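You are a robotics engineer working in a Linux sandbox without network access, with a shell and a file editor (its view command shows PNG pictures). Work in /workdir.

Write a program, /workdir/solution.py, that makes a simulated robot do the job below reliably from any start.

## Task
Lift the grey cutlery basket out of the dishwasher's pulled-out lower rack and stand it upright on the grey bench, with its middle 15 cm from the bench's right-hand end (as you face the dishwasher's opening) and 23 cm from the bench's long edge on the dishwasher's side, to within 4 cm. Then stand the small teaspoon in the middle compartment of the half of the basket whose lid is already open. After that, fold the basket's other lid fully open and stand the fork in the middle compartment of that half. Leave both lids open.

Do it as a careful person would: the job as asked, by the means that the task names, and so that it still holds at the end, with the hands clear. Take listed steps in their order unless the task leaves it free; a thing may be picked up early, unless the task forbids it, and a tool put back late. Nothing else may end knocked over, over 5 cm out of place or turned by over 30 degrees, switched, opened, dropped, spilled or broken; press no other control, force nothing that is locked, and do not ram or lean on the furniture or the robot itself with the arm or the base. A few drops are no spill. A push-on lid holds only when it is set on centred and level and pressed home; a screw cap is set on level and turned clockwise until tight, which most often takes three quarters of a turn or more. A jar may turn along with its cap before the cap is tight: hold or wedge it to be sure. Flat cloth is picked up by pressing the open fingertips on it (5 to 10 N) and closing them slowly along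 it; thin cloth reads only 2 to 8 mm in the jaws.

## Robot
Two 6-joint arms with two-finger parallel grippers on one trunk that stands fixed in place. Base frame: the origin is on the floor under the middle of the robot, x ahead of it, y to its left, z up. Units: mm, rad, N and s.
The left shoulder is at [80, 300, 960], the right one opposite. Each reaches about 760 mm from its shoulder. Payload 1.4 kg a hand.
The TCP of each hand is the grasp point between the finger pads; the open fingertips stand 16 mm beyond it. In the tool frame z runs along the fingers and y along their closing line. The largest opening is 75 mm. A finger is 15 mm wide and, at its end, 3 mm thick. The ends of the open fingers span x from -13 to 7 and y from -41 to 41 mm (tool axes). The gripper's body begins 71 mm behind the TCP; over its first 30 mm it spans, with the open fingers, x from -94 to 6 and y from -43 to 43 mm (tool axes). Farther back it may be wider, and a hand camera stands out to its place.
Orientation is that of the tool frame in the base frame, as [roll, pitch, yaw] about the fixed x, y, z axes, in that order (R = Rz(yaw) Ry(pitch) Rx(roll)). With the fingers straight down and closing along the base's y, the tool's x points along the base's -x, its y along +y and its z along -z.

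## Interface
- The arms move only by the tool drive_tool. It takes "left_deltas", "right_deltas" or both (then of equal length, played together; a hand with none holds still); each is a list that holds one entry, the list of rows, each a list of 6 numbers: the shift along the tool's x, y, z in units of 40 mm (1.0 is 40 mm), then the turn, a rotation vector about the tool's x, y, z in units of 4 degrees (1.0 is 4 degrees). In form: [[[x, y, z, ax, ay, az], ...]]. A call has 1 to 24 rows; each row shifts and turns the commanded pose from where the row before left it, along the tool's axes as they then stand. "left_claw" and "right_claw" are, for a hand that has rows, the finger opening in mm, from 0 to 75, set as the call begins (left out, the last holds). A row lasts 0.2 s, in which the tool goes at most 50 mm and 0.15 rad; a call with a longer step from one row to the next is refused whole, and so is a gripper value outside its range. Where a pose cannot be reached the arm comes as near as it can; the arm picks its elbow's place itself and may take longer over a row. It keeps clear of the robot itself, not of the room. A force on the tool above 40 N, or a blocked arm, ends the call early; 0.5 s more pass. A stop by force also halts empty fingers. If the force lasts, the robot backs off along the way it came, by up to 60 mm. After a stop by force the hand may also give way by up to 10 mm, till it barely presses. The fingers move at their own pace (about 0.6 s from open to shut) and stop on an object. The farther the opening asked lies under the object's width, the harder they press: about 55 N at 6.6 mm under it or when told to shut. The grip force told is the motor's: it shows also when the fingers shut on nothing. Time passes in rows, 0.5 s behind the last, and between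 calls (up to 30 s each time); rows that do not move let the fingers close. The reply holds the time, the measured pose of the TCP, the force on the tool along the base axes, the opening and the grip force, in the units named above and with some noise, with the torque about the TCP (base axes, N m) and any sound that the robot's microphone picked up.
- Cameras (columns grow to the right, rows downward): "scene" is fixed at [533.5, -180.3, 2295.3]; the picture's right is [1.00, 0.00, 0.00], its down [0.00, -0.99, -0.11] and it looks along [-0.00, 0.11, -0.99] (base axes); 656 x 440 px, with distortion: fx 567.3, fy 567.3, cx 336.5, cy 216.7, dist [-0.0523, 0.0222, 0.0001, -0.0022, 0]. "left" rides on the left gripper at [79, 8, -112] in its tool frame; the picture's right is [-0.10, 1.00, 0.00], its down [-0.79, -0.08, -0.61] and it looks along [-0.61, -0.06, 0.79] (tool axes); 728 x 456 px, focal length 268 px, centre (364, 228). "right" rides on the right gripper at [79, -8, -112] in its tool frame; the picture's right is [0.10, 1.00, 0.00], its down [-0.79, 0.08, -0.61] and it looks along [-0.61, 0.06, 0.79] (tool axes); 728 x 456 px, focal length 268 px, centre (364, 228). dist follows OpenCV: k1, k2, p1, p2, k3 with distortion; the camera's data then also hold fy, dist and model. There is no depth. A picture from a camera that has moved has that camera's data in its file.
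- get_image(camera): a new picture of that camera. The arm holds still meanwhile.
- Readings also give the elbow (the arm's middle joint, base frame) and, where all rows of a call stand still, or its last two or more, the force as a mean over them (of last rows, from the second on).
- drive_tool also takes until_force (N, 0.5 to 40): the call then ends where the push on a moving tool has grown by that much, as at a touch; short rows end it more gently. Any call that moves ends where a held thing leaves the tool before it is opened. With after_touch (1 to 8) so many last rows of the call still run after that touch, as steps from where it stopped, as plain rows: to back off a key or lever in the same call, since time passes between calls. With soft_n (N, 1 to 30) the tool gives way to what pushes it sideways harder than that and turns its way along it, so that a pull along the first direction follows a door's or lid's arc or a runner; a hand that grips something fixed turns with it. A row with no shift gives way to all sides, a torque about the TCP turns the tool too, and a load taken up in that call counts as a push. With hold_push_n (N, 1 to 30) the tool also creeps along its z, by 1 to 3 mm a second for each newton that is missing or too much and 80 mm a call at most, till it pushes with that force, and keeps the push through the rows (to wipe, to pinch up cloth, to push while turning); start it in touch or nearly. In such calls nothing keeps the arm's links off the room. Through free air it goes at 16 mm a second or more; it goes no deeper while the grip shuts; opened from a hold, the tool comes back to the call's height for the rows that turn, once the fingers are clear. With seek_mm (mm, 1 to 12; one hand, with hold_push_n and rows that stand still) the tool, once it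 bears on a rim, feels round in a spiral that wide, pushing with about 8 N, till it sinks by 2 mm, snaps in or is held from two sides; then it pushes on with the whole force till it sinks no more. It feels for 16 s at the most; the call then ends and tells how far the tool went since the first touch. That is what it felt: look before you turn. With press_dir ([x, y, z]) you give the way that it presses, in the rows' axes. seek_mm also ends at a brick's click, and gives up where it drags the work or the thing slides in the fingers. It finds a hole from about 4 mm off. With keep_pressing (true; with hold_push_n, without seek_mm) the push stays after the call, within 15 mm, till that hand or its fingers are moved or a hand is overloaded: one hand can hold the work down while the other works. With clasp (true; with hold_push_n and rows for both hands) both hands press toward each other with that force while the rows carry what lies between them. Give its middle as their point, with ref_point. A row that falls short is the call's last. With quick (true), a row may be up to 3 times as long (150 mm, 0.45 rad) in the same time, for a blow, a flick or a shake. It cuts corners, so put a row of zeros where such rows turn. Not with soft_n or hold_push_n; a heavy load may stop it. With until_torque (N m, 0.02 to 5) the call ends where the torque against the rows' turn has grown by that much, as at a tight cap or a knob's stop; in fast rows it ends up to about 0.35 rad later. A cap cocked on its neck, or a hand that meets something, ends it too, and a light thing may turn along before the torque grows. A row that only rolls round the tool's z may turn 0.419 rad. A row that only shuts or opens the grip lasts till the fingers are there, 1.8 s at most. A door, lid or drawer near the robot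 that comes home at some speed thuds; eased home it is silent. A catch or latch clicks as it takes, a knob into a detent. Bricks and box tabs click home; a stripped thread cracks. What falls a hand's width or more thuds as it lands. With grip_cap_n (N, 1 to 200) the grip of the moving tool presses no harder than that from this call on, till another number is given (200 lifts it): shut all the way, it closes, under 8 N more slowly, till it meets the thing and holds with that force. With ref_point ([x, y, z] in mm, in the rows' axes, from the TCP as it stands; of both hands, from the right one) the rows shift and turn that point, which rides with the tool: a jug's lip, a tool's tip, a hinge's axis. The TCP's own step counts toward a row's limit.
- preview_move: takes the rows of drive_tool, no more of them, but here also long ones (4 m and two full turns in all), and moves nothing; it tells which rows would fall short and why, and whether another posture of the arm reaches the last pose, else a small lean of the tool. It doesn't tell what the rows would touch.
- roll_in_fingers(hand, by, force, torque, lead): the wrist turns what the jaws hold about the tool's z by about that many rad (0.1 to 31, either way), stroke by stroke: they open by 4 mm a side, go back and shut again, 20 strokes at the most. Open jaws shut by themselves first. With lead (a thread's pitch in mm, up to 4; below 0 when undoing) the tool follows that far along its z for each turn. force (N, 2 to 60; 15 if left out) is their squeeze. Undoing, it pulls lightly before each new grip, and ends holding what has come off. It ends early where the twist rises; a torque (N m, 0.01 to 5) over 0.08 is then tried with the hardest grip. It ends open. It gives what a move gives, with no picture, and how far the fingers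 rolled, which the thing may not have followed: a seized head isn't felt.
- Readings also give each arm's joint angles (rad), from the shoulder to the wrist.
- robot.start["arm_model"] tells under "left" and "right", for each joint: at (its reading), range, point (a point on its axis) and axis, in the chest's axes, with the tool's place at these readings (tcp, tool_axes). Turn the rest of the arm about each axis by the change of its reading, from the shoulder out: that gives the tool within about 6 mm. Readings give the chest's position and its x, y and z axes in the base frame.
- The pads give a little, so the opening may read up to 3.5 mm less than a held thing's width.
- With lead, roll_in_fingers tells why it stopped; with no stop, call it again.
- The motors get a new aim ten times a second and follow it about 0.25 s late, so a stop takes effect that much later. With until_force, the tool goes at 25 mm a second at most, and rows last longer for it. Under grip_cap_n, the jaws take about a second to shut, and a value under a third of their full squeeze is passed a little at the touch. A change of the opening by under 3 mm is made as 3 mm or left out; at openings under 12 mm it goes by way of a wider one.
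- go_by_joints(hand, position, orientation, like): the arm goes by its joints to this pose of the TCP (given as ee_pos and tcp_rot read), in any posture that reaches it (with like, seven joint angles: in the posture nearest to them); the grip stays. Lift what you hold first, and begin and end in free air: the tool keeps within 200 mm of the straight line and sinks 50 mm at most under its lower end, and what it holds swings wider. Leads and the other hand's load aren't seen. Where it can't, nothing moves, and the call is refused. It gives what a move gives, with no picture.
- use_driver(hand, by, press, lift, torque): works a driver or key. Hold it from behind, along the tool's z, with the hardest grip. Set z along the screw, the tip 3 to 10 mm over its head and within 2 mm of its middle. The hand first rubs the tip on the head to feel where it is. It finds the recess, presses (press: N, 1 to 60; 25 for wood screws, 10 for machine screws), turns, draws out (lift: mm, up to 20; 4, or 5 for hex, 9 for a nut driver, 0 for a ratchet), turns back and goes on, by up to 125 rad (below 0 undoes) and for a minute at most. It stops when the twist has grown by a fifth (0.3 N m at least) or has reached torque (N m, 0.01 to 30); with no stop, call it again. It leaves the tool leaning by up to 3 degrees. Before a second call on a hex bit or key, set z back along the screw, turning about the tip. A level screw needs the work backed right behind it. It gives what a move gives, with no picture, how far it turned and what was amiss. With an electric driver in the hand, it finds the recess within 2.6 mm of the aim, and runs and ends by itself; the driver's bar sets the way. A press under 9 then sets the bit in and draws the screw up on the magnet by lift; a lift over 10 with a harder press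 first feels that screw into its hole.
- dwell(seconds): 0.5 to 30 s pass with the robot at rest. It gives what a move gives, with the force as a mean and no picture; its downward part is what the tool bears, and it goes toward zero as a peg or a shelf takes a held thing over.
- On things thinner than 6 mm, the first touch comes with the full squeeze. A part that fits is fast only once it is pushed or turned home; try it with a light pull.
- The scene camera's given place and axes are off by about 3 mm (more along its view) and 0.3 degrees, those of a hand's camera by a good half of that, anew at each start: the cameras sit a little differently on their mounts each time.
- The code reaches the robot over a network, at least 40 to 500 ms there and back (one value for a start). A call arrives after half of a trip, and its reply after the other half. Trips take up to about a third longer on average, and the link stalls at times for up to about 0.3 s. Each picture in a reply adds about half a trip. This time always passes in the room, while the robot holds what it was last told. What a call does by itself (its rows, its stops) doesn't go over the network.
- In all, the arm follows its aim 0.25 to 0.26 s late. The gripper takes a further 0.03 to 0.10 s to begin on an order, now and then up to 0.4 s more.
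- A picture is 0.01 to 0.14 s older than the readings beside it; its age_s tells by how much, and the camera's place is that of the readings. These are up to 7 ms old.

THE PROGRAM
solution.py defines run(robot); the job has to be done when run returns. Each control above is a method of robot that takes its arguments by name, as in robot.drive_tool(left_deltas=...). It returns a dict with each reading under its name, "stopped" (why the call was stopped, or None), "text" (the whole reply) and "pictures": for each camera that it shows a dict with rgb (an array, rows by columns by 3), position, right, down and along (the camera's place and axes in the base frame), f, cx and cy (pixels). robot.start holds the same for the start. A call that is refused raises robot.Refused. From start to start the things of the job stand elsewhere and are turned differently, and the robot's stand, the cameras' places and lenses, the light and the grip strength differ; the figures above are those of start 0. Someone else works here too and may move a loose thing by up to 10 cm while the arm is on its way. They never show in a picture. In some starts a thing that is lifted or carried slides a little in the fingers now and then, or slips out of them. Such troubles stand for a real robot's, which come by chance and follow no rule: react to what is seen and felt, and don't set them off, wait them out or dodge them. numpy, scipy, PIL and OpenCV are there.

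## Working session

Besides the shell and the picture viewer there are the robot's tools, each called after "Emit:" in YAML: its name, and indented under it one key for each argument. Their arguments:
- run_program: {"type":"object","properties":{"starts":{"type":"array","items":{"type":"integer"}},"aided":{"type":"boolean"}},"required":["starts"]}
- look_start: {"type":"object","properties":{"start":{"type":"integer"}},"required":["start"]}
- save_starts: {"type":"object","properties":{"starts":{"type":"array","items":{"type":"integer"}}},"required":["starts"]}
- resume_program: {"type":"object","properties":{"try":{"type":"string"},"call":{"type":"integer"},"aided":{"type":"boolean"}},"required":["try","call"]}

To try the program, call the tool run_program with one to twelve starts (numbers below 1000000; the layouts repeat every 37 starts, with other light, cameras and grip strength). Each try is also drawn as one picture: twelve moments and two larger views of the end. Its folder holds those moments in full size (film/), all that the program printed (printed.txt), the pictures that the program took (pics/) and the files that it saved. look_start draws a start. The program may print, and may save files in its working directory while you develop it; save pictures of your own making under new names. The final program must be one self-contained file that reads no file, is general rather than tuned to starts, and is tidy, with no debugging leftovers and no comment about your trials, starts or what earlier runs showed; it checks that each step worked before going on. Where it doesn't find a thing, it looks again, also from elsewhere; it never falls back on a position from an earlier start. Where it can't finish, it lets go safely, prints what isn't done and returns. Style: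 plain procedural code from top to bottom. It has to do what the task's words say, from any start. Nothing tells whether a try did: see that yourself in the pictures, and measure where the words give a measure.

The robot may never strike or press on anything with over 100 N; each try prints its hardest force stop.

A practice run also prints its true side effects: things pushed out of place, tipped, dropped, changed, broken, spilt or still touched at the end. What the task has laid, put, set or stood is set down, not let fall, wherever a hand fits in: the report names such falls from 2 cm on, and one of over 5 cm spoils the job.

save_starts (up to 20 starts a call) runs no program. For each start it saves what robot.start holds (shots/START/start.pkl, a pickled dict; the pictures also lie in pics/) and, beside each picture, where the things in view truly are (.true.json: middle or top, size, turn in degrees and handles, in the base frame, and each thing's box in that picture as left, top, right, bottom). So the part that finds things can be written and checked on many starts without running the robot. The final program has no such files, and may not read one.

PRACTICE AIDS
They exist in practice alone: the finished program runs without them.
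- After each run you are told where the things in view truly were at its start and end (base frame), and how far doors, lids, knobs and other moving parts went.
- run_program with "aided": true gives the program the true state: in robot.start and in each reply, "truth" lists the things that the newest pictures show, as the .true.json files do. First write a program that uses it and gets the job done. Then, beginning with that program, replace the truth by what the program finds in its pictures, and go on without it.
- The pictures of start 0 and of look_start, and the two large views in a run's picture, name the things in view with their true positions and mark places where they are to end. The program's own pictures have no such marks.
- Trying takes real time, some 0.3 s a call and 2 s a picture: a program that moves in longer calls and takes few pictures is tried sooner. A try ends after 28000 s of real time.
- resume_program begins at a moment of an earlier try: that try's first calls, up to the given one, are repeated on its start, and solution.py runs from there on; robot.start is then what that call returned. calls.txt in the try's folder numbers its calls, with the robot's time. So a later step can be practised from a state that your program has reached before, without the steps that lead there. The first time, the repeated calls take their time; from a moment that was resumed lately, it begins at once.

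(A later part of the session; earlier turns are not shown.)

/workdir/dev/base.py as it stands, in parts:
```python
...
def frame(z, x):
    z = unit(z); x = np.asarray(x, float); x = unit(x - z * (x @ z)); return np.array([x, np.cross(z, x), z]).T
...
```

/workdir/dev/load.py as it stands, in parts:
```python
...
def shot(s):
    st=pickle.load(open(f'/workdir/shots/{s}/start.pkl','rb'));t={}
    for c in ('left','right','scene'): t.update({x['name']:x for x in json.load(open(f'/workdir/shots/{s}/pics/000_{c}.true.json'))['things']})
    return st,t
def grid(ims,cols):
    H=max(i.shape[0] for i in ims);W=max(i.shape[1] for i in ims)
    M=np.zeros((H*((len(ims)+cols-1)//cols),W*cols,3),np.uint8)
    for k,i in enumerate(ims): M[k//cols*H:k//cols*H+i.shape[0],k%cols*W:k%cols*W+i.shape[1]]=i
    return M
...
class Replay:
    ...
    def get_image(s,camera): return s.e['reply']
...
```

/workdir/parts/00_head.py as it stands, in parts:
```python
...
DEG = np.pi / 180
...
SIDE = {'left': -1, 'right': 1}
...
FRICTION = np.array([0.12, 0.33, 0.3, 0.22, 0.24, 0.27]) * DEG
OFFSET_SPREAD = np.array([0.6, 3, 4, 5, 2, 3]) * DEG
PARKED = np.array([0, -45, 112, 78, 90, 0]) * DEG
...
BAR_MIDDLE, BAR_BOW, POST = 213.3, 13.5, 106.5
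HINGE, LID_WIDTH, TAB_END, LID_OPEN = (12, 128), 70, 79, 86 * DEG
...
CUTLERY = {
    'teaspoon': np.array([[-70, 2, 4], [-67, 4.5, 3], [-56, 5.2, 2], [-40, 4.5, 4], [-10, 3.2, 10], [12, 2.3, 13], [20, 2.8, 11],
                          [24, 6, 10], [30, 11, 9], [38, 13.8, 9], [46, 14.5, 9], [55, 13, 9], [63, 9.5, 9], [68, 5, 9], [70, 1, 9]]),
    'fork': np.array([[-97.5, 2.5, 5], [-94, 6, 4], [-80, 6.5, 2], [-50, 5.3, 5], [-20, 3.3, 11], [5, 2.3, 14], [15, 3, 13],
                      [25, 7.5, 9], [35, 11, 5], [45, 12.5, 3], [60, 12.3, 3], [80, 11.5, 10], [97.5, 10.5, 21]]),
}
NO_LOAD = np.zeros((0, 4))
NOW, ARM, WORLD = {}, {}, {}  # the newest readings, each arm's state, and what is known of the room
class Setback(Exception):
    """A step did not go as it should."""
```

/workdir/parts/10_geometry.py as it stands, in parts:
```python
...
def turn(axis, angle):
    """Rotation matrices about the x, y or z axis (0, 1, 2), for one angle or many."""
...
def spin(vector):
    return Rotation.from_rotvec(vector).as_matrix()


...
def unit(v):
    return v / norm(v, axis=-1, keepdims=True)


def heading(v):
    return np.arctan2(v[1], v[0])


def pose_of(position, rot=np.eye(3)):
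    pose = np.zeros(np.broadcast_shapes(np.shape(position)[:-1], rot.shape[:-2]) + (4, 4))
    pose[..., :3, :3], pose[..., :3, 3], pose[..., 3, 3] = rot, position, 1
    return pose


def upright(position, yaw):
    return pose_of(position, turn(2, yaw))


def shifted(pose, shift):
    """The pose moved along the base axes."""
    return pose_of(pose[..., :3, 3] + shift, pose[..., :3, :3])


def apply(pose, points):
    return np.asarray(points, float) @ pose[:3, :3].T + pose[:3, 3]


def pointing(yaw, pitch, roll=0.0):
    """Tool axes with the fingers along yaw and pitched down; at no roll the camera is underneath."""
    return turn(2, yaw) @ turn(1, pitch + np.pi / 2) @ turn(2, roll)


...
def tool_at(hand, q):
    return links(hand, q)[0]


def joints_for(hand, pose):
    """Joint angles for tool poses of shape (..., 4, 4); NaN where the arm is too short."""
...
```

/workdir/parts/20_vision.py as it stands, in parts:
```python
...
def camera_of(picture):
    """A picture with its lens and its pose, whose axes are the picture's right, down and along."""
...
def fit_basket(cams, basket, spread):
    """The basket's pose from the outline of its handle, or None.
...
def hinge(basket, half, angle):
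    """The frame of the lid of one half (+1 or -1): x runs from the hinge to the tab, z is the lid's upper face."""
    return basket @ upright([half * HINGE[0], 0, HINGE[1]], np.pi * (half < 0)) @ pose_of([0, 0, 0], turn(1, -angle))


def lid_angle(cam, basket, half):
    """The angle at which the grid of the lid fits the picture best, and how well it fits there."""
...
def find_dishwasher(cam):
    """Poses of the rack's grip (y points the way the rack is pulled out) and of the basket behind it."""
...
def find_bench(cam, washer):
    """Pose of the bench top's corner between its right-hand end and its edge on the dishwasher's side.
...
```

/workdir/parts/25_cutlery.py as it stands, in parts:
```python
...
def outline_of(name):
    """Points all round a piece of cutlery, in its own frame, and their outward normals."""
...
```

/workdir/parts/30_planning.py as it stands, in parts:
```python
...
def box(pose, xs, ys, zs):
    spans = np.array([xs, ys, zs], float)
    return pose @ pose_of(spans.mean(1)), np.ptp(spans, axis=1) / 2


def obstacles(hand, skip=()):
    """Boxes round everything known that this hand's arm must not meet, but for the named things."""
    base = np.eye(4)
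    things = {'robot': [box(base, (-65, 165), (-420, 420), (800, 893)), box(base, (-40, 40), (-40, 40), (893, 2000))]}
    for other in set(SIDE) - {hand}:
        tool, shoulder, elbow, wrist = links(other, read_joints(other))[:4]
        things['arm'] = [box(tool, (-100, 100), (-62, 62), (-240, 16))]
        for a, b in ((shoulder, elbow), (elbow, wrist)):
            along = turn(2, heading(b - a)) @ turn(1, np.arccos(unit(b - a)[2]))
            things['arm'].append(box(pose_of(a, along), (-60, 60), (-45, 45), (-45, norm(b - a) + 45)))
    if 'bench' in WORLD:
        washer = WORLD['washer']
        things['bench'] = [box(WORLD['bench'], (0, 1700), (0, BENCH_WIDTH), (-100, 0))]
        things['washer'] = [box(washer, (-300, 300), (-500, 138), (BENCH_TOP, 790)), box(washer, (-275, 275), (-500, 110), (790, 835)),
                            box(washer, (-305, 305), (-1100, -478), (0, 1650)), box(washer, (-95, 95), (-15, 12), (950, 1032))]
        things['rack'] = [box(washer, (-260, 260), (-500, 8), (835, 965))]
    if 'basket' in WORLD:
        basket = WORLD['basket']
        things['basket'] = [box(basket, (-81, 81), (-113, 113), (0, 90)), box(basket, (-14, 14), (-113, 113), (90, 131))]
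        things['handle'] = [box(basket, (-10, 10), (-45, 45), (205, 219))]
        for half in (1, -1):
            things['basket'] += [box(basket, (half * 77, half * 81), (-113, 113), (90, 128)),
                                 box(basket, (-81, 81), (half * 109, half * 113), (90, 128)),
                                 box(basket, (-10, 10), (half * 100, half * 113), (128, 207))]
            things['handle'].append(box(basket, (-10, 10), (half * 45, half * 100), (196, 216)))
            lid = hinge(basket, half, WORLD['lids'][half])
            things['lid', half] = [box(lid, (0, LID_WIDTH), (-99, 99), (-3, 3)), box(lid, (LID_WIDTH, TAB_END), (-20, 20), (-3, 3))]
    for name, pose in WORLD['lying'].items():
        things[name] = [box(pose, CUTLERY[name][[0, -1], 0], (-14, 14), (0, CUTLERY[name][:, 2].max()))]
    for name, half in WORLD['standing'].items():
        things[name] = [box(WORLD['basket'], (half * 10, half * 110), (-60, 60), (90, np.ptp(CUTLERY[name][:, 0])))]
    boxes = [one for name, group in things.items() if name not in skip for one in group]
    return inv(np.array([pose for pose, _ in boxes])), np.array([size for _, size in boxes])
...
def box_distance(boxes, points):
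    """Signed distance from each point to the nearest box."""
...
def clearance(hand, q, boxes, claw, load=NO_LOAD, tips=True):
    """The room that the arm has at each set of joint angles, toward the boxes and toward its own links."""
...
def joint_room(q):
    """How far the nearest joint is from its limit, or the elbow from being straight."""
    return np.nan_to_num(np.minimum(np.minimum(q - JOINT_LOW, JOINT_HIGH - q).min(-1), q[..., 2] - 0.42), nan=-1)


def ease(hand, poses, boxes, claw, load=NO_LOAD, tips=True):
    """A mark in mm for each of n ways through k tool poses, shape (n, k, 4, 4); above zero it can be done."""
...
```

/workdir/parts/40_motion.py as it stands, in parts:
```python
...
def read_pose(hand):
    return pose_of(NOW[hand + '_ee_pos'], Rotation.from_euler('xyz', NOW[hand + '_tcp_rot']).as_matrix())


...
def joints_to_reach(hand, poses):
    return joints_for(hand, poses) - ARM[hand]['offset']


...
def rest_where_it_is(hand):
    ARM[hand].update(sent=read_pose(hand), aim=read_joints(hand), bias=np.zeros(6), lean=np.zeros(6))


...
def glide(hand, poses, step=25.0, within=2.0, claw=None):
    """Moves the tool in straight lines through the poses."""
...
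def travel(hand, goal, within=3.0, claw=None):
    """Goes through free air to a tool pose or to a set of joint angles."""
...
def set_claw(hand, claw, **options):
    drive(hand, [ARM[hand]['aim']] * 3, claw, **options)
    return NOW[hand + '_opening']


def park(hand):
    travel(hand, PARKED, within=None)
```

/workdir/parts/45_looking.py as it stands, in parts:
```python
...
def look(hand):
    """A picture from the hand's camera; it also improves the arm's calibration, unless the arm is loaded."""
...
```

```bash
cd /workdir && cat >> parts/45_looking.py <<'E'


def look_from(hand, eye, points, near):
    """Takes a picture of the points from about the given place, in a posture not far from the near one."""
    mount, random, count = ARM[hand]['mount'], np.random.default_rng(len(ARM[hand]['sightings'])), 6000
    eyes = eye + random.normal(size=(count, 3)) * random.uniform(10, 90, (count, 1))
    way = unit(points.mean(0) - eyes)
    rot = pointing(heading(way.T), -np.arcsin(way[:, 2]), random.uniform(-np.pi, np.pi, count)) @ turn(1, random.uniform(0.1, 0.4, count))
    poses = pose_of(eyes - rot @ mount[:3, 3], rot)
    x, y, z = np.moveaxis((points - eyes[:, None]) @ rot @ mount[:3, :3], -1, 0)
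    outside = np.maximum(np.maximum(np.abs(x / z) - 1.1, np.abs(y / z + 0.47) - 0.3), 0).max(1)
    q = joints_to_reach(hand, poses)
    cost = norm(eyes - eye, axis=1) / 50 + norm(q - near, axis=1) + 20 * outside + 100 * (joint_room(q) < 4 * DEG)
    likely = np.argsort(cost)[:500]
    room = ease(hand, poses[likely, None], obstacles(hand), 75)
    if room.max() < 15:
        raise Setback('the %s arm finds no place to look from' % hand)
    travel(hand, poses[likely[np.argmin(cost[likely] + np.maximum(35 - room, 0) / 6 + 100 * (room < 15))]], within=None, claw=75)
    return look(hand)


def look_from_above():
    """A picture from the scene camera, with both arms out of the way."""
    for hand in SIDE:
        park(hand)
    cam = camera_of(WORLD['robot'].get_image(camera='scene')['pictures']['scene'])
    cam['pose'] = WORLD['scene camera']
    return cam


def measure_basket(hand, half, near):
    """Measures the basket and its lids with the hand's camera, from the side of one half."""
    for eye in np.array([(200, 0, 300), (240, 50, 260), (180, -50, 370)]) * [half, 1, 1]:
        basket = WORLD['basket']
        corners = [(x, y, z) for x, z in ((0, 215), (half * 75, 128)) for y in (-115, 115)]
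        cam = look_from(hand, apply(basket, eye), apply(basket, corners), near)
        found = fit_basket([cam], basket, [14, 14, 10, 0.004, 0.004, 0.08])
        if found is not None:
            WORLD['basket'] = found
            for side in (1, -1):
                angle, fit = lid_angle(cam, found, side)
                if fit > 0.33:
                    WORLD['lids'][side] = angle
            return cam
    raise Setback('the %s hand does not see the basket' % hand)
E
cat > parts/50_basket.py <<'E'
# ---------------------------------------------------------------- the basket

def combinations(*values):
    return [grid.ravel() for grid in np.meshgrid(*values, indexing='ij')]


def backed(poses, distance):
    """Tool poses drawn back along the fingers."""
    return poses @ pose_of([0, 0, -distance])


def side_grip(half, skew, pitch, roll):
    """Tool poses in the basket's frame that pinch the bar from above and below, coming over the given half."""
    return backed(pose_of([0, 0, BAR_MIDDLE], pointing(np.pi * (half > 0) + skew, pitch, roll)), 8)


def basket_balls():
    """Balls round the basket's foot and rim, in its frame."""
    ring = [(x, y) for x in (-76, 76) for y in (-108, -54, 0, 54, 108)] + [(x, y) for x in (-25, 25) for y in (-108, 108)]
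    return np.array([(x, y, z, 5) for x, y in ring for z in (5, 70, 123)], float)


def carried(balls, grip):
    """Balls in a thing's frame, as seen from the tool that grips it so."""
    return np.c_[apply(inv(grip), balls[:, :3]), balls[:, 3]]
E
cat > dev/t16.py <<'E'
from load import *
def setup(s):
    st,t=shot(s);NOW.update(st);WORLD.clear();WORLD.update(lying={},standing={},lids={1:0,-1:LID_OPEN})
    for h in SIDE:
        ARM[h]=dict(offset=np.zeros(6),claw=75,load=NO_LOAD,sightings=[],mount=inv(read_pose(h))@camera_of(st['pictures'][h])['pose'])
        T=tool_at(h,PARKED);NOW[h+'_ee_pos']=T[:3,3];NOW[h+'_tcp_rot']=Rotation.from_matrix(T[:3,:3]).as_euler('xyz');rest_where_it_is(h)
    c=camera_of(st['pictures']['scene']);WORLD['washer'],WORLD['basket']=find_dishwasher(c);WORLD['bench']=find_bench(c,WORLD['washer'])
    return t
if __name__=='__main__':
  for s in (0,5,12,27):
    setup(s);B=WORLD['basket'];goal=apply(WORLD['bench'],[150,230,0]);print(s,goal)
    skew,roll=combinations(np.arange(-30,31,10)*DEG,[np.pi/2,-np.pi/2])
    G=side_grip(1,skew,0,roll)
    P=B@G;m=ease('right',np.stack([backed(P,60),P,shifted(P,[0,0,170])],1),obstacles('right',('handle',('lid',-1))),50);print('pick',m.reshape(-1,2).T)
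    boxes=obstacles('right',('basket','handle',('lid',1),('lid',-1)))
    for psi in (55,65,75,85,95):
        dx,dy=combinations(np.arange(-24,25,6),np.arange(-24,25,6));S=upright(goal+np.c_[dx,dy,0*dx],(psi+180)*DEG)
        bb=basket_balls();gap=(box_distance(obstacles('right',('basket','handle','bench',('lid',1),('lid',-1))),bb[:,:3]@S[0,:3,:3].T+S[:,None,:3,3])-5).min(1)
        mk=np.minimum(gap,40-np.hypot(dx,dy));k=mk.argmax();print(' psi',psi,dx[k],dy[k],mk[k].round())
        for pitch in (0,3,6):
            P=S[k]@side_grip(1,skew,pitch*DEG,roll);m=ease('right',np.stack([backed(P,50),P,shifted(P,[0,0,170])],1),boxes,50);print('   ',pitch,m.reshape(-1,2).T[0].round(),m.reshape(-1,2).T[1].round())
E
python3 dev/t16.py
```

```text
0 [334.6 -47.  710. ]
pick [[  -0.8   13.7   32.6   32.6   32.6   16.1   -2.9]
 [-205.2 -205.2   31.7   32.6   32.6   32.6   32.6]]
 psi 55 -18 6 15.0
    0 [-202. -225. -194. -143.  -98.  -63.  -34.] [ -96. -140. -192. -224. -205. -154. -107.]
    3 [-148. -174. -144.  -95.  -51.   -9.   23.] [ -49.  -93. -142. -174. -150.  -95.  -40.]
    6 [ -76. -101.  -80.  -42.   -1.   29.   34.] [  -2.  -40.  -78. -101.  -79.  -27.    7.]
 psi 65 -12 12 19.0
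    0 [-200. -175. -131.  -91.  -58.  -29.   -4.] [-129. -173. -199. -183. -141.  -99.  -64.]
    3 [-150. -127.  -86.  -46.   -6.   26.  -10.] [ -84. -125. -150. -131.  -85.  -35.  -35.]
    6 [-85. -69. -36.   1.  32.  37. -21.] [-34. -67. -85. -67. -23.  10. -97.]
 psi 75 -12 0 28.0
    0 [-188. -136.  -93.  -59.  -30.   -9. -135.] [-198. -225. -198. -147. -102.  -66.  -78.]
    3 [-138.  -89.  -46.   -5.   25.   -1.  -72.] [-148. -174. -144.  -86.  -36. -144. -189.]
    6 [-75. -36.   3.  34.  29. -39. -19.] [ -83. -101.  -73.  -24.   14. -174. -201.]
 psi 85 -18 0 22.0
    0 [-146.  -99.  -64.  -34.   -9. -130. -241.] [-239. -213. -158. -108.  -71.  -75. -196.]
    3 [ -97.  -51.   -9.   24.   -1.  -67. -190.] [-188. -158.  -95.  -41. -135. -168. -159.]
    6 [ -42.   -0.   30.   30.  -33.  -14. -145.] [-111.  -83.  -29.    9. -169. -189. -126.]
 psi 95 -18 12 17.0
    0 [ -97.  -62.  -33.   -8. -132. -244. -270.] [-196. -150. -106.  -69.  -75. -198. -211.]
    3 [ -51.  -10.   22.   -4.  -47. -178. -246.] [-143.  -93.  -40.  -29.  -56. -149. -192.]
    6 [  -3.   29.   37.  -16.  -46. -125. -221.] [ -75.  -28.    6.  -92. -118. -108. -173.]
5 [328.7 -86.6 710. ]
pick [[   1.4   17.4   32.6   32.6   32.6   16.1   -2.9]
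 [-205.2 -205.2   32.6   32.6   32.6   32.6   32.6]]
 psi 55 -6 24 15.0
    0 [-249. -257. -203. -141.  -95.  -60.  -31.] [-120. -175. -239. -262. -217. -153. -104.]
    3 [-197. -208. -151.  -91.  -43.   -4.   15.] [ -70. -124. -188. -212. -159.  -85.  -34.]
    6 [-113. -126.  -82.  -35.    4.   35.   21.] [ -16.  -62. -111. -128.  -78.  -25.  -11.]
 psi 65 -6 18 21.0
    0 [-271. -208. -143.  -95.  -60.  -31. -107.] [-189. -257. -277. -224. -155. -104.  -65.]
    3 [-223. -155.  -91.  -41.   -3.   11.  -46.] [-136. -208. -230. -164.  -82.  -33.  -38.]
    6 [-138.  -84.  -33.    5.   35.   18.  -31.] [ -69. -125. -141.  -79.  -25.  -27. -111.]
 psi 75 -6 6 29.0
    0 [-217. -145.  -95.  -60.  -31. -107. -222.] [-299. -309. -236. -158. -105.  -67. -186.]
    3 [-163.  -90.  -37.   -1.    4.  -18. -138.] [-259. -270. -173.  -75.  -28.  -12. -127.]
    6 [-87. -29.   7.  35.   8. -27. -82.] [-169. -176.  -79.  -23.  -77.  -75.  -81.]
 psi 85 -12 6 24.0
    0 [-155. -102.  -64.  -35. -103. -218. -235.] [-318. -258. -170. -112.  -72. -184. -194.]
    3 [ -99.  -42.   -5.    4.  -15. -133. -206.] [-309. -196.  -84.  -34.   -8. -124. -173.]
    6 [ -35.    3.   32.   12.  -27.  -76. -177.] [-223.  -94.  -29.  -77.  -70.  -78. -153.]
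 psi 95 -18 6 21.0
    0 [-109.  -69.  -39. -100. -215. -232. -251.] [-282. -184. -119.  -78. -183. -192. -204.]
    3 [ -47.   -9.    4.  -11. -127. -201. -235.] [-225.  -95.  -40.   -3. -121. -171. -192.]
    6 [  -1.   29.   12.  -27.  -70. -172. -218.] [-115.  -35.  -76.  -65.  -74. -151. -180.]
12 [ 380.7 -104.8  710. ]
pick [[ -23.2   14.7   32.6   32.6   32.6   16.1   -2.9]
 [-205.2 -205.2 -205.2    4.9   32.6   32.6   32.6]]
 psi 55 -24 0 16.0
    0 [-256. -208. -146.  -99.  -63.  -34. -105.] [-166. -228. -259. -222. -159. -108.  -66.]
    3 [-206. -156.  -96.  -48.   -7.   19.   -2.] [-115. -177. -209. -164.  -92.  -39. -164.]
    6 [-125.  -87.  -40.    1.   34.   24.    2.] [ -55. -102. -126.  -84.  -28.    4. -200.]
 psi 65 -18 6 21.0
    0 [-189. -136.  -93.  -58.  -30.  -11. -226.] [-202. -228. -200. -147. -101.  -65. -188.]
    3 [-139.  -89.  -45.   -4.   23.   -2.  -75.] [-152. -177. -144.  -86.  -35. -177. -222.]
    6 [-76. -36.   4.  35.  28.  -2. -24.] [ -86. -103.  -73.  -24.   14. -192. -217.]
 psi 75 -12 6 27.0
    0 [-127.  -87.  -54.  -26.  -10. -229. -250.] [-212. -185. -137.  -95.  -61. -190. -201.]
    3 [ -81.  -40.   -1.   24.   -2.  -79. -203.] [-162. -131.  -78.  -30. -171. -215. -167.]
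    6 [ -31.    7.   38.   28.   -7.  -27. -161.] [ -92.  -64.  -19.   14. -189. -220. -135.]
 psi 85 -18 6 21.0
    0 [ -93.  -58.  -30.  -11. -226. -245. -272.] [-200. -147. -101.  -65. -188. -199. -212.]
    3 [ -45.   -4.   23.   -2.  -75. -198. -252.] [-144.  -86.  -35. -177. -222. -164. -196.]
    6 [   4.   35.   28.   -2.  -24. -155. -232.] [ -73.  -24.   14. -192. -217. -132. -180.]
 psi 95 -24 0 16.0
    0 [ -63.  -34. -105. -222. -241. -264. -303.] [-159. -108.  -66. -186. -196. -209. -225.]
    3 [  -7.   19.   -2.  -78. -197. -245. -305.] [ -92.  -39. -164. -148. -166. -194. -215.]
    6 [  34.   24.    2.  -32. -158. -225. -222.] [ -28.    4. -200. -188. -137. -179. -206.]
27 [387.3 -49.8 710. ]
pick [[-205.2 -205.2   32.6   32.6   32.6   16.1   -8.7]
 [-205.2 -205.2 -205.2 -205.2  -11.7   32.6   32.6]]
 psi 55 -18 6 21.0
    0 [-139. -135. -111.  -81.  -52.  -26.   -1.] [ -84. -113. -136. -138. -118.  -88.  -59.]
    3 [-96. -94. -73. -44. -12.  24.  24.] [-46. -75. -95. -95. -73. -37.  -1.]
    6 [-47. -48. -30.  -3.  30.  47.  29.] [ -6. -32. -48. -47. -25.   8.  12.]
 psi 65 -12 6 24.0
    0 [-127. -105.  -76.  -48.  -22.    3.  -10.] [-110. -130. -130. -111.  -82.  -54.  -27.]
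    3 [-88. -67. -39.  -8.  27.  24.  -2.] [ -71.  -90.  -89.  -67.  -32.    3. -173.]
    6 [-43. -26.   0.  33.  47.  29. -32.] [ -30.  -45.  -42.  -20.   12.   10. -191.]
 psi 75 -6 6 30.0
    0 [ -98.  -71.  -44.  -18.    6.  -11. -272.] [-124. -123. -104.  -77.  -49.  -23. -210.]
    3 [ -62.  -35.   -4.   31.   24.   -2. -124.] [ -85.  -83.  -62.  -28.    7. -181. -120.]
    6 [-22.   4.  37.  47.  28. -38. -70.] [ -41.  -38.  -16.   16.    9. -195. -171.]
 psi 85 -12 6 24.0
    0 [ -76.  -48.  -22.    3.  -10. -265. -324.] [-130. -111.  -82.  -54.  -27. -207. -223.]
    3 [ -39.   -8.   27.   24.   -2. -117. -205.] [ -89.  -67.  -32.    3. -173. -133. -191.]
    6 [   0.   33.   47.   29.  -32.  -63. -205.] [ -42.  -20.   12.   10. -191. -179. -161.]
 psi 95 -18 6 21.0
    0 [ -52.  -26.   -1.  -10. -259. -300. -205.] [-118.  -88.  -59.  -31. -205. -220. -239.]
    3 [ -12.   24.   24.   -2. -111. -279. -205.] [ -73.  -37.   -1. -166. -147. -187. -223.]
    6 [  30.   47.   29.  -26.  -57. -205. -208.] [ -25.    8.   12. -187. -187. -157. -208.]
```

```bash
cd /workdir && python3 - <<'E'
p='parts/30_planning.py';s=open(p).read()
i=s.index("        things['basket'] = [box(basket, (-81, 81)");j=s.index("            things['handle'].append")
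s=s[:i]+"""        things['basket'] = [box(basket, (-3, 3), (-113, 113), (0, 120)), box(basket, (-13, 13), (-113, 113), (120, 131))]
        things['handle'] = [box(basket, (-10, 10), (-45, 45), (205, 219))]
        for half in (1, -1):
            things['basket'] += [box(basket, (half * 76, half * 81), (-113, 113), (0, 128)),
                                 box(basket, (-81, 81), (half * 28, half * 113), (0, 90)),
                                 box(basket, (-81, 81), (half * 108, half * 113), (90, 128)),
                                 box(basket, (-10, 10), (half * 100, half * 113), (128, 207))]
"""+s[j:]
open(p,'w').write(s)
E
cat > parts/60_cutlery.py <<'E'
# ---------------------------------------------------------------- the cutlery

def piece_balls(name):
    points = outline_of(name)[0][::3]
    return np.c_[points, np.full(len(points), 1.5)]


def piece_grip(place, slope, roll=np.pi):
    """Tool poses in a lying piece's frame, with the fingertips on the bench at a place along it.

    The fingers point toward the head and down by the slope.
    """
    rot = pointing(0 * slope, slope, roll)
    return pose_of(np.stack([place + 0 * slope, 0 * slope, 7 * np.abs(np.cos(slope))], -1) - rot @ FINGERTIP, rot)


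def raised(poses, heights):
    """Ways straight up from each of the poses."""
    return np.stack([shifted(poses, [0, 0, height]) for height in heights], -3)


def plan_standing(hand, name, grip, half, count=6000):
    """The best tool pose at which the piece, so gripped, stands head down in the half's middle compartment, and its mark."""
    random = np.random.default_rng(0)
    lean = random.normal(size=(count, 3)) * [0.15, 0.15, 0]
    rot = spin(lean) @ turn(2, random.uniform(-np.pi, np.pi, count)) @ turn(1, np.pi / 2)
    foot = np.c_[half * random.uniform(20, 60, count), random.uniform(-10, 10, count), random.uniform(7, 17, count)]
    poses = WORLD['basket'] @ pose_of(foot - rot @ (CUTLERY[name][-1] * [1, 0, 1]), rot) @ grip
    boxes, load = obstacles(hand, skip=('bench',)), carried(piece_balls(name), grip)
    marks = ease(hand, poses[:, None], boxes, 20, load)
    best = np.argsort(-marks)[:150]
    marks = np.minimum(marks[best], ease(hand, raised(poses[best], range(25, 176, 25)), boxes, 10, load))
    choice = np.argmax(marks - 0.2 * foot[best, 2])
    return poses[best[choice]], marks[choice]


def plan_lid(hand, half, count=3000):
    """The best way for the shut fingers to come under the lid's tab and sweep it open, and its mark."""
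    random = np.random.default_rng(0)
    basket, start = WORLD['basket'], WORLD['lids'][half]
    yaw, pitch = np.pi * (half > 0) + random.uniform(-0.6, 0.6, count), random.uniform(0, 0.55, count)
    rot = basket[:3, :3] @ pointing(yaw, pitch, random.choice([-1, 1], count) * np.pi / 2 + random.uniform(-0.3, 0.3, count))
    tips = [apply(hinge(basket, half, start), [[TAB_END + 25, 0, -22], [LID_WIDTH + 5, 0, -16]])]
    tips += [apply(hinge(basket, half, angle), [[LID_WIDTH + 1, 0, -3]]) for angle in np.linspace(start + 0.15, LID_OPEN, 8)]
    ways = pose_of(np.vstack(tips) - (rot @ FINGERTIP)[:, None], rot[:, None])
    ways = np.concatenate([ways, backed(ways[:, -1:], 50)], 1)
    marks = ease(hand, ways[:, [0, 1, 5, -2, -1]], obstacles(hand, skip=('basket', 'handle', ('lid', 1), ('lid', -1))), 0)
    choice = np.argmax(np.minimum(marks, 35) - 25 * pitch - 20 * np.abs(np.sin(yaw)))
    return ways[choice], marks[choice]
E
python3 - <<'E'
p='/workdir/parts/00_head.py';s=open(p).read()
s=s.replace("OFFSET_SPREAD =","FINGERTIP = np.array([-3., 0, 16])\nOFFSET_SPREAD =");open(p,'w').write(s)
E
cat > dev/t17.py <<'E'
from t16 import *
def desc(P): 
    z=P[:3,2];return f"az{heading(z)/DEG:.0f} p{-np.arcsin(z[2])/DEG:.0f}"
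for s in (0,5):
    setup(s);goal=apply(WORLD['bench'],[150,230,0])
    for psi in (55,65,75,85,95):
        WORLD['basket']=B=upright(goal+[-12,4,0],(psi+180)*DEG);WORLD['standing']={};WORLD['lids']={1:0,-1:LID_OPEN};o=[];t0=time.time()
        for name,half,place in(('teaspoon',-1,-43),('fork',1,-55),('fork',1,-75)):
            if half==1:
                WORLD['standing']={'teaspoon':-1}
                if place==-55:
                  for h in SIDE: w,m=plan_lid(h,1);o.append(f'lid {h[0]} {m:.0f} {desc(w[0])}')
                WORLD['lids'][1]=LID_OPEN
            for h in SIDE:
                G=piece_grip(place,np.array(60*DEG));P,m=plan_standing(h,name,G,half);F=inv(B)@P@inv(G)
                o.append(f'{name[0]}{h[0]} {m:.0f} {desc(P)} z{apply(F,CUTLERY[name][-1]*[1,0,1])[2]:.0f} l{np.arccos(-F[2,0])/DEG:.0f}')
        print(s,psi,' | '.join(o),round(time.time()-t0,1))
E
python3 dev/t17.py
```

```text
0 55 tl 10 az-116 p33 z17 l6 | tr -1 az-34 p50 z16 l31 | lid l -56 az22 p20 | lid r -0 az75 p10 | fl 2 az-44 p39 z14 l11 | fr 12 az98 p25 z10 l6 | fl 6 az-110 p39 z12 l10 | fr 12 az98 p25 z10 l6 1.1
0 65 tl 10 az-106 p33 z17 l6 | tr -0 az-22 p29 z17 l23 | lid l -205 az65 p1 | lid r -1 az65 p15 | fl 2 az-34 p39 z14 l11 | fr 12 az60 p25 z7 l5 | fl 6 az-100 p39 z12 l10 | fr 12 az60 p25 z7 l5 1.1
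0 75 tl 10 az-96 p33 z17 l6 | tr 1 az-25 p31 z14 l2 | lid l -205 az75 p1 | lid r 7 az84 p17 | fl 3 az-0 p41 z9 l18 | fr 12 az70 p25 z7 l5 | fl 6 az-90 p39 z12 l10 | fr 12 az70 p25 z7 l5 1.1
0 85 tl 10 az-86 p33 z17 l6 | tr 2 az-22 p33 z16 l9 | lid l -205 az85 p1 | lid r 13 az76 p16 | fl 7 az-1 p39 z14 l13 | fr 12 az80 p25 z7 l5 | fl 6 az-80 p39 z12 l10 | fr 12 az80 p25 z7 l5 1.1
0 95 tl 10 az-76 p33 z17 l6 | tr 2 az-23 p38 z8 l8 | lid l -205 az95 p1 | lid r 19 az73 p8 | fl 8 az8 p34 z10 l8 | fr 12 az90 p25 z7 l5 | fl 6 az-70 p39 z12 l10 | fr 12 az90 p25 z7 l5 1.1
5 55 tl 10 az-116 p33 z17 l6 | tr -3 az-28 p23 z10 l14 | lid l -157 az21 p27 | lid r -1 az63 p13 | fl 2 az-44 p39 z14 l11 | fr 13 az63 p25 z16 l6 | fl 6 az-110 p39 z12 l10 | fr 13 az63 p25 z16 l6 1.0
5 65 tl 10 az-106 p33 z17 l6 | tr -1 az-29 p34 z11 l12 | lid l -205 az65 p1 | lid r -1 az65 p9 | fl 2 az-34 p39 z14 l11 | fr 13 az73 p25 z16 l6 | fl 6 az-100 p39 z12 l10 | fr 12 az60 p25 z7 l5 1.1
5 75 tl 10 az-96 p33 z17 l6 | tr 1 az-25 p31 z14 l2 | lid l -205 az75 p1 | lid r -1 az69 p5 | fl 2 az-24 p39 z14 l11 | fr 12 az70 p25 z7 l5 | fl 6 az-90 p39 z12 l10 | fr 12 az70 p25 z7 l5 1.4
5 85 tl 10 az-86 p33 z17 l6 | tr 3 az-29 p30 z9 l3 | lid l -205 az85 p1 | lid r 13 az78 p28 | fl 2 az-14 p39 z14 l11 | fr 12 az80 p25 z7 l5 | fl 6 az-80 p39 z12 l10 | fr 12 az80 p25 z7 l5 1.4
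5 95 tl 10 az-76 p33 z17 l6 | tr 2 az-26 p44 z16 l15 | lid l -205 az95 p1 | lid r 23 az67 p31 | fl 1 az-82 p47 z16 l18 | fr 12 az90 p25 z7 l5 | fl 6 az-70 p39 z12 l10 | fr 12 az90 p25 z7 l5 1.4
```

```bash
cd /workdir && cat > dev/t18.py <<'E'
from t16 import *
setup(0);goal=apply(WORLD['bench'],[150,230,0])
WORLD['basket']=B=upright(goal+[-12,4,0],255*DEG);WORLD['standing']={'teaspoon':-1}
bx=obstacles('right', skip=('basket', 'handle', ('lid', 1), ('lid', -1)))
for roll in (90,-90,180,0):
 for az in (45,60,75,90,105):
  o=[]
  for p in (10,20,30,40):
    R=pointing(az*DEG,p*DEG,roll*DEG);tips=apply(B,[[110,0,108],[85,0,112],[20,0,200],[50,0,215]])
    P=pose_of(tips-R@FINGERTIP,R);q=joints_for('right',P);o.append(f"{(joint_room(q)/DEG).round().astype(int)}{np.nan_to_num(clearance('right',q,bx,0)).round().astype(int)}")
  print(roll,az,*o)
E
python3 dev/t18.py
```

```text
90 45 [-60 -58  -7  -4][-67 -65  18  33] [-29 -28   5   3][-43 -36  40  54] [-3 -1 13 12][-32 -28  61  75] [ 3  5 23 22][-13  -9  64  92]
90 60 [-22 -27   5   5][-35 -30  19  33] [ 7  7 12 11][-32 -25  41  55] [ 9  9 20 20][-27 -21  62  76] [14 15 29 29][-13  -7  65  94]
90 75 [10 14 19 17][-13  -7  29  38] [20 21 24 24][-11  -5  48  59] [24 23 31 32][-9 -3 66 79] [27 27 39 39][-4  4 66 89]
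90 90 [10  8 13 10][-19 -20  22   9] [18 18 21 19][-7 -7 24 21] [28 28 31 29][-4 -2 41 44] [38 39 41 40][ 2  4 63 68]
90 105 [ 9 14  8 10][-47 -60 -41 -34] [23 21 18 19][-56 -49 -35 -34] [31 29 28 28][-38 -34   1   6] [39 38 38 33][-26 -25  32  40]
-90 45 [-91 -79  -9  -7][-72 -68  16  13] [-78 -57   3  -1][-44 -40  20  24] [-25  -7  11   9][-23 -16  31  39] [-5 -1 21 19][-4  3 46 55]
-90 60 [-75 -71  -9  -7][-65 -65  20  19] [-49 -42   2   0][-22 -19  26  29] [-9 -6 11  9][-9 -2 36 42] [-3  1 16 13][ 2  8 49 58]
-90 75 [-16 -29   2  -1][-33 -47  27  32] [-27 -12   6   0][ 8  1 40 40] [-29 -17   0  -6][15 21 47 51] [-27 -18  -3  -9][16 22 58 64]
-90 90 [-21 -54  -5 -23][25 26 40 40] [-45 -59 -20 -34][34 36 41 42] [-58 -52 -26 -36][36 43 45 48] [-57 -47 -27 -35][36 43 53 60]
-90 105 [  6  -1 -42 -18][-9 -6 18 13] [-14 -23 -57 -40][10 16 21 21] [-29 -39 -60 -53][26 26 27 32] [-41 -50 -54 -61][32 32 39 47]
180 45 [-78 -74 -61 -60][-67 -69 -21  -7] [-68 -63 -60 -58][-63 -62  15  26] [-45 -51 -60 -56][-27 -21  33  26] [-42 -49 -59 -55][-15  -8  33  33]
180 60 [-50 -54 -55 -53][-75 -70 -18  -1] [-27 -36 -49 -44][-46 -50  29  45] [-19 -29 -44 -38][-4 -7 52 45] [-17 -26 -40 -35][17 24 52 49]
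180 75 [ -3 -26 -46 -40][  2 -14   7  19] [ 10  -8 -32 -24][21  7 54 71] [ 11  -1 -24 -15][41 36 64 70] [  9   0 -19 -12][53 60 65 73]
180 90 [ 11   8 -21   1][ -2 -10  53  37] [20 18 -3 13][ 1 13 41 32] [29 28  3 14][21 29 44 40] [32 25  5 13][33 34 59 59]
180 105 [16 17  9 12][-42 -48 -14 -28] [26 23 18 20][-35 -27 -11  -9] [33 31 28 29][-21 -16  -7  -8] [41 39 29 36][-6 -4 10 14]
0 45 [-76 -63   2  -1][-30 -27  29  21] [-23 -12  10   8][ 1  8 22 14] [-4  0 20 19][-4  2 19 16] [ 6  9 31 29][-4  2 30 35]
0 60 [-36 -35   5   3][-21 -21  59  51] [-3 -1 13 12][23 23 54 46] [ 3  5 23 22][28 35 52 47] [11 13 33 32][28 35 58 59]
0 75 [ 8  7 13 12][17  5 60 85] [11 10 21 21][49 50 61 83] [15 15 30 30][65 71 63 84] [20 21 39 38][66 73 64 92]
0 90 [ 0  8 15 11][23 24 60 78] [18 18 24 21][35 39 61 90] [28 29 34 32][42 47 62 93] [31 32 44 42][53 59 64 94]
0 105 [-34 -26   8  -7][-26 -25  -3   4] [-11   0  18  17][-13  -5  28  25] [ 6 15 28 28][13 12 61 63] [19 26 39 35][24 26 63 81]
```

```bash
cd /workdir && python3 - <<'E'
p='parts/60_cutlery.py';s=open(p).read()
s=s[:s.index("\n\ndef plan_lid")]
open(p,'w').write(s)
E
cat > parts/55_lids.py <<'E'
# ---------------------------------------------------------------- the lids

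def plan_lid(hand, half, count=3000):
    """The best way for the shut fingers to come under the lid's tab and sweep it open, and its mark."""
    random = np.random.default_rng(0)
    basket, start = WORLD['basket'], WORLD['lids'][half]
    skew, pitch, roll = random.uniform([-0.6, 0, -np.pi], [0.6, 0.6, np.pi], (count, 3)).T
    rot = basket[:3, :3] @ pointing(np.pi * (half > 0) + skew, pitch, roll)
    tips = [apply(hinge(basket, half, start), [[TAB_END + 22, 0, -26], [TAB_END - 5, 0, -24], [TAB_END - 5, 0, 8]])]
    tips += [apply(hinge(basket, half, angle), [[LID_WIDTH + 1, 0, 3]]) for angle in np.linspace(min(start + 0.3, LID_OPEN), LID_OPEN, 6)]
    tips += [apply(hinge(basket, half, LID_OPEN), [[TAB_END, 0, -45]])]
    ways = pose_of(np.vstack(tips) - (rot @ FINGERTIP)[:, None], rot[:, None])
    marks = ease(hand, ways[:, [0, 1, 5, -2, -1]], obstacles(hand, skip=('basket', 'handle', ('lid', 1), ('lid', -1))), 0)
    choice = np.argmax(np.minimum(marks, 30) - 40 * pitch - 12 * np.maximum(np.cos(roll), 0) - 20 * np.abs(skew))
    return ways[choice], marks[choice]


def open_lid(half):
    """Sees to it that the lid of the half stands fully open."""
    hand = max(SIDE, key=lambda hand: plan_lid(hand, half)[1])
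    park(other(hand))
    for attempt in range(5):
        measure_basket(hand, half, joints_to_reach(hand, plan_lid(hand, half)[0][-1]))
        if WORLD['lids'][half] > LID_OPEN - 7 * DEG:
            return
        way, mark = plan_lid(hand, half)
        if attempt == 4 or mark < 3:
            break
        set_claw(hand, 0)
        travel(hand, way[0], within=1.5)
        glide(hand, way[1], step=8, within=1.5)
        glide(hand, way[2:-1], step=6, within=None)
        WORLD['lids'][half] = LID_OPEN
        glide(hand, way[-1], step=12, within=None)
    raise Setback('the lid is not fully open')
E
cat >> parts/40_motion.py <<'E'


def other(hand):
    return 'left' if hand == 'right' else 'right'
E
sed -i "s/for other in set(SIDE) - {hand}:/for beside in set(SIDE) - {hand}:/; s/links(other, read_joints(other))/links(beside, read_joints(beside))/" parts/30_planning.py
sed -i 's/for psi in (55,65,75,85,95)/for psi in (65,75,85)/' dev/t17.py; sed -i "s/return f\"az{heading(z)\/DEG:.0f} p{-np.arcsin(z\[2\])\/DEG:.0f}\"/return f\"az{heading(z)\/DEG:.0f} p{-np.arcsin(z[2])\/DEG:.0f} r{np.arctan2(P[2,1],-P[2,0])\/DEG:.0f}\"/" dev/t17.py; python3 dev/t17.py
```

```text
0 65 tl 10 az-106 p33 r5 z17 l6 | tr -0 az-22 p29 r27 z17 l23 | lid l -205 az67 p0 r124 | lid r 38 az80 p23 r146 | fl 2 az-34 p39 r8 z14 l11 | fr 12 az60 p25 r-3 z7 l5 | fl 6 az-100 p39 r3 z12 l10 | fr 12 az60 p25 r-3 z7 l5 1.5
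0 75 tl 10 az-96 p33 r5 z17 l6 | tr 1 az-25 p31 r-1 z14 l2 | lid l -205 az77 p0 r124 | lid r 29 az73 p22 r139 | fl 3 az-0 p41 r17 z9 l18 | fr 12 az70 p25 r-3 z7 l5 | fl 6 az-90 p39 r3 z12 l10 | fr 12 az70 p25 r-3 z7 l5 1.6
0 85 tl 10 az-86 p33 r5 z17 l6 | tr 2 az-22 p33 r-10 z16 l9 | lid l -205 az87 p0 r124 | lid r 39 az75 p12 r39 | fl 7 az-1 p39 r11 z14 l13 | fr 12 az80 p25 r-3 z7 l5 | fl 6 az-80 p39 r3 z12 l10 | fr 12 az80 p25 r-3 z7 l5 1.6
5 65 tl 10 az-106 p33 r5 z17 l6 | tr -1 az-29 p34 r-13 z11 l12 | lid l -205 az67 p0 r124 | lid r 32 az79 p18 r154 | fl 2 az-34 p39 r8 z14 l11 | fr 13 az73 p25 r1 z16 l6 | fl 6 az-100 p39 r3 z12 l10 | fr 12 az60 p25 r-3 z7 l5 1.4
5 75 tl 10 az-96 p33 r5 z17 l6 | tr 1 az-25 p31 r-1 z14 l2 | lid l -205 az77 p0 r124 | lid r 31 az77 p22 r155 | fl 2 az-24 p39 r8 z14 l11 | fr 12 az70 p25 r-3 z7 l5 | fl 6 az-90 p39 r3 z12 l10 | fr 12 az70 p25 r-3 z7 l5 1.9
5 85 tl 10 az-86 p33 r5 z17 l6 | tr 3 az-29 p30 r-3 z9 l3 | lid l -205 az87 p0 r124 | lid r 34 az71 p20 r142 | fl 2 az-14 p39 r8 z14 l11 | fr 12 az80 p25 r-3 z7 l5 | fl 6 az-80 p39 r3 z12 l10 | fr 12 az80 p25 r-3 z7 l5 1.9
```

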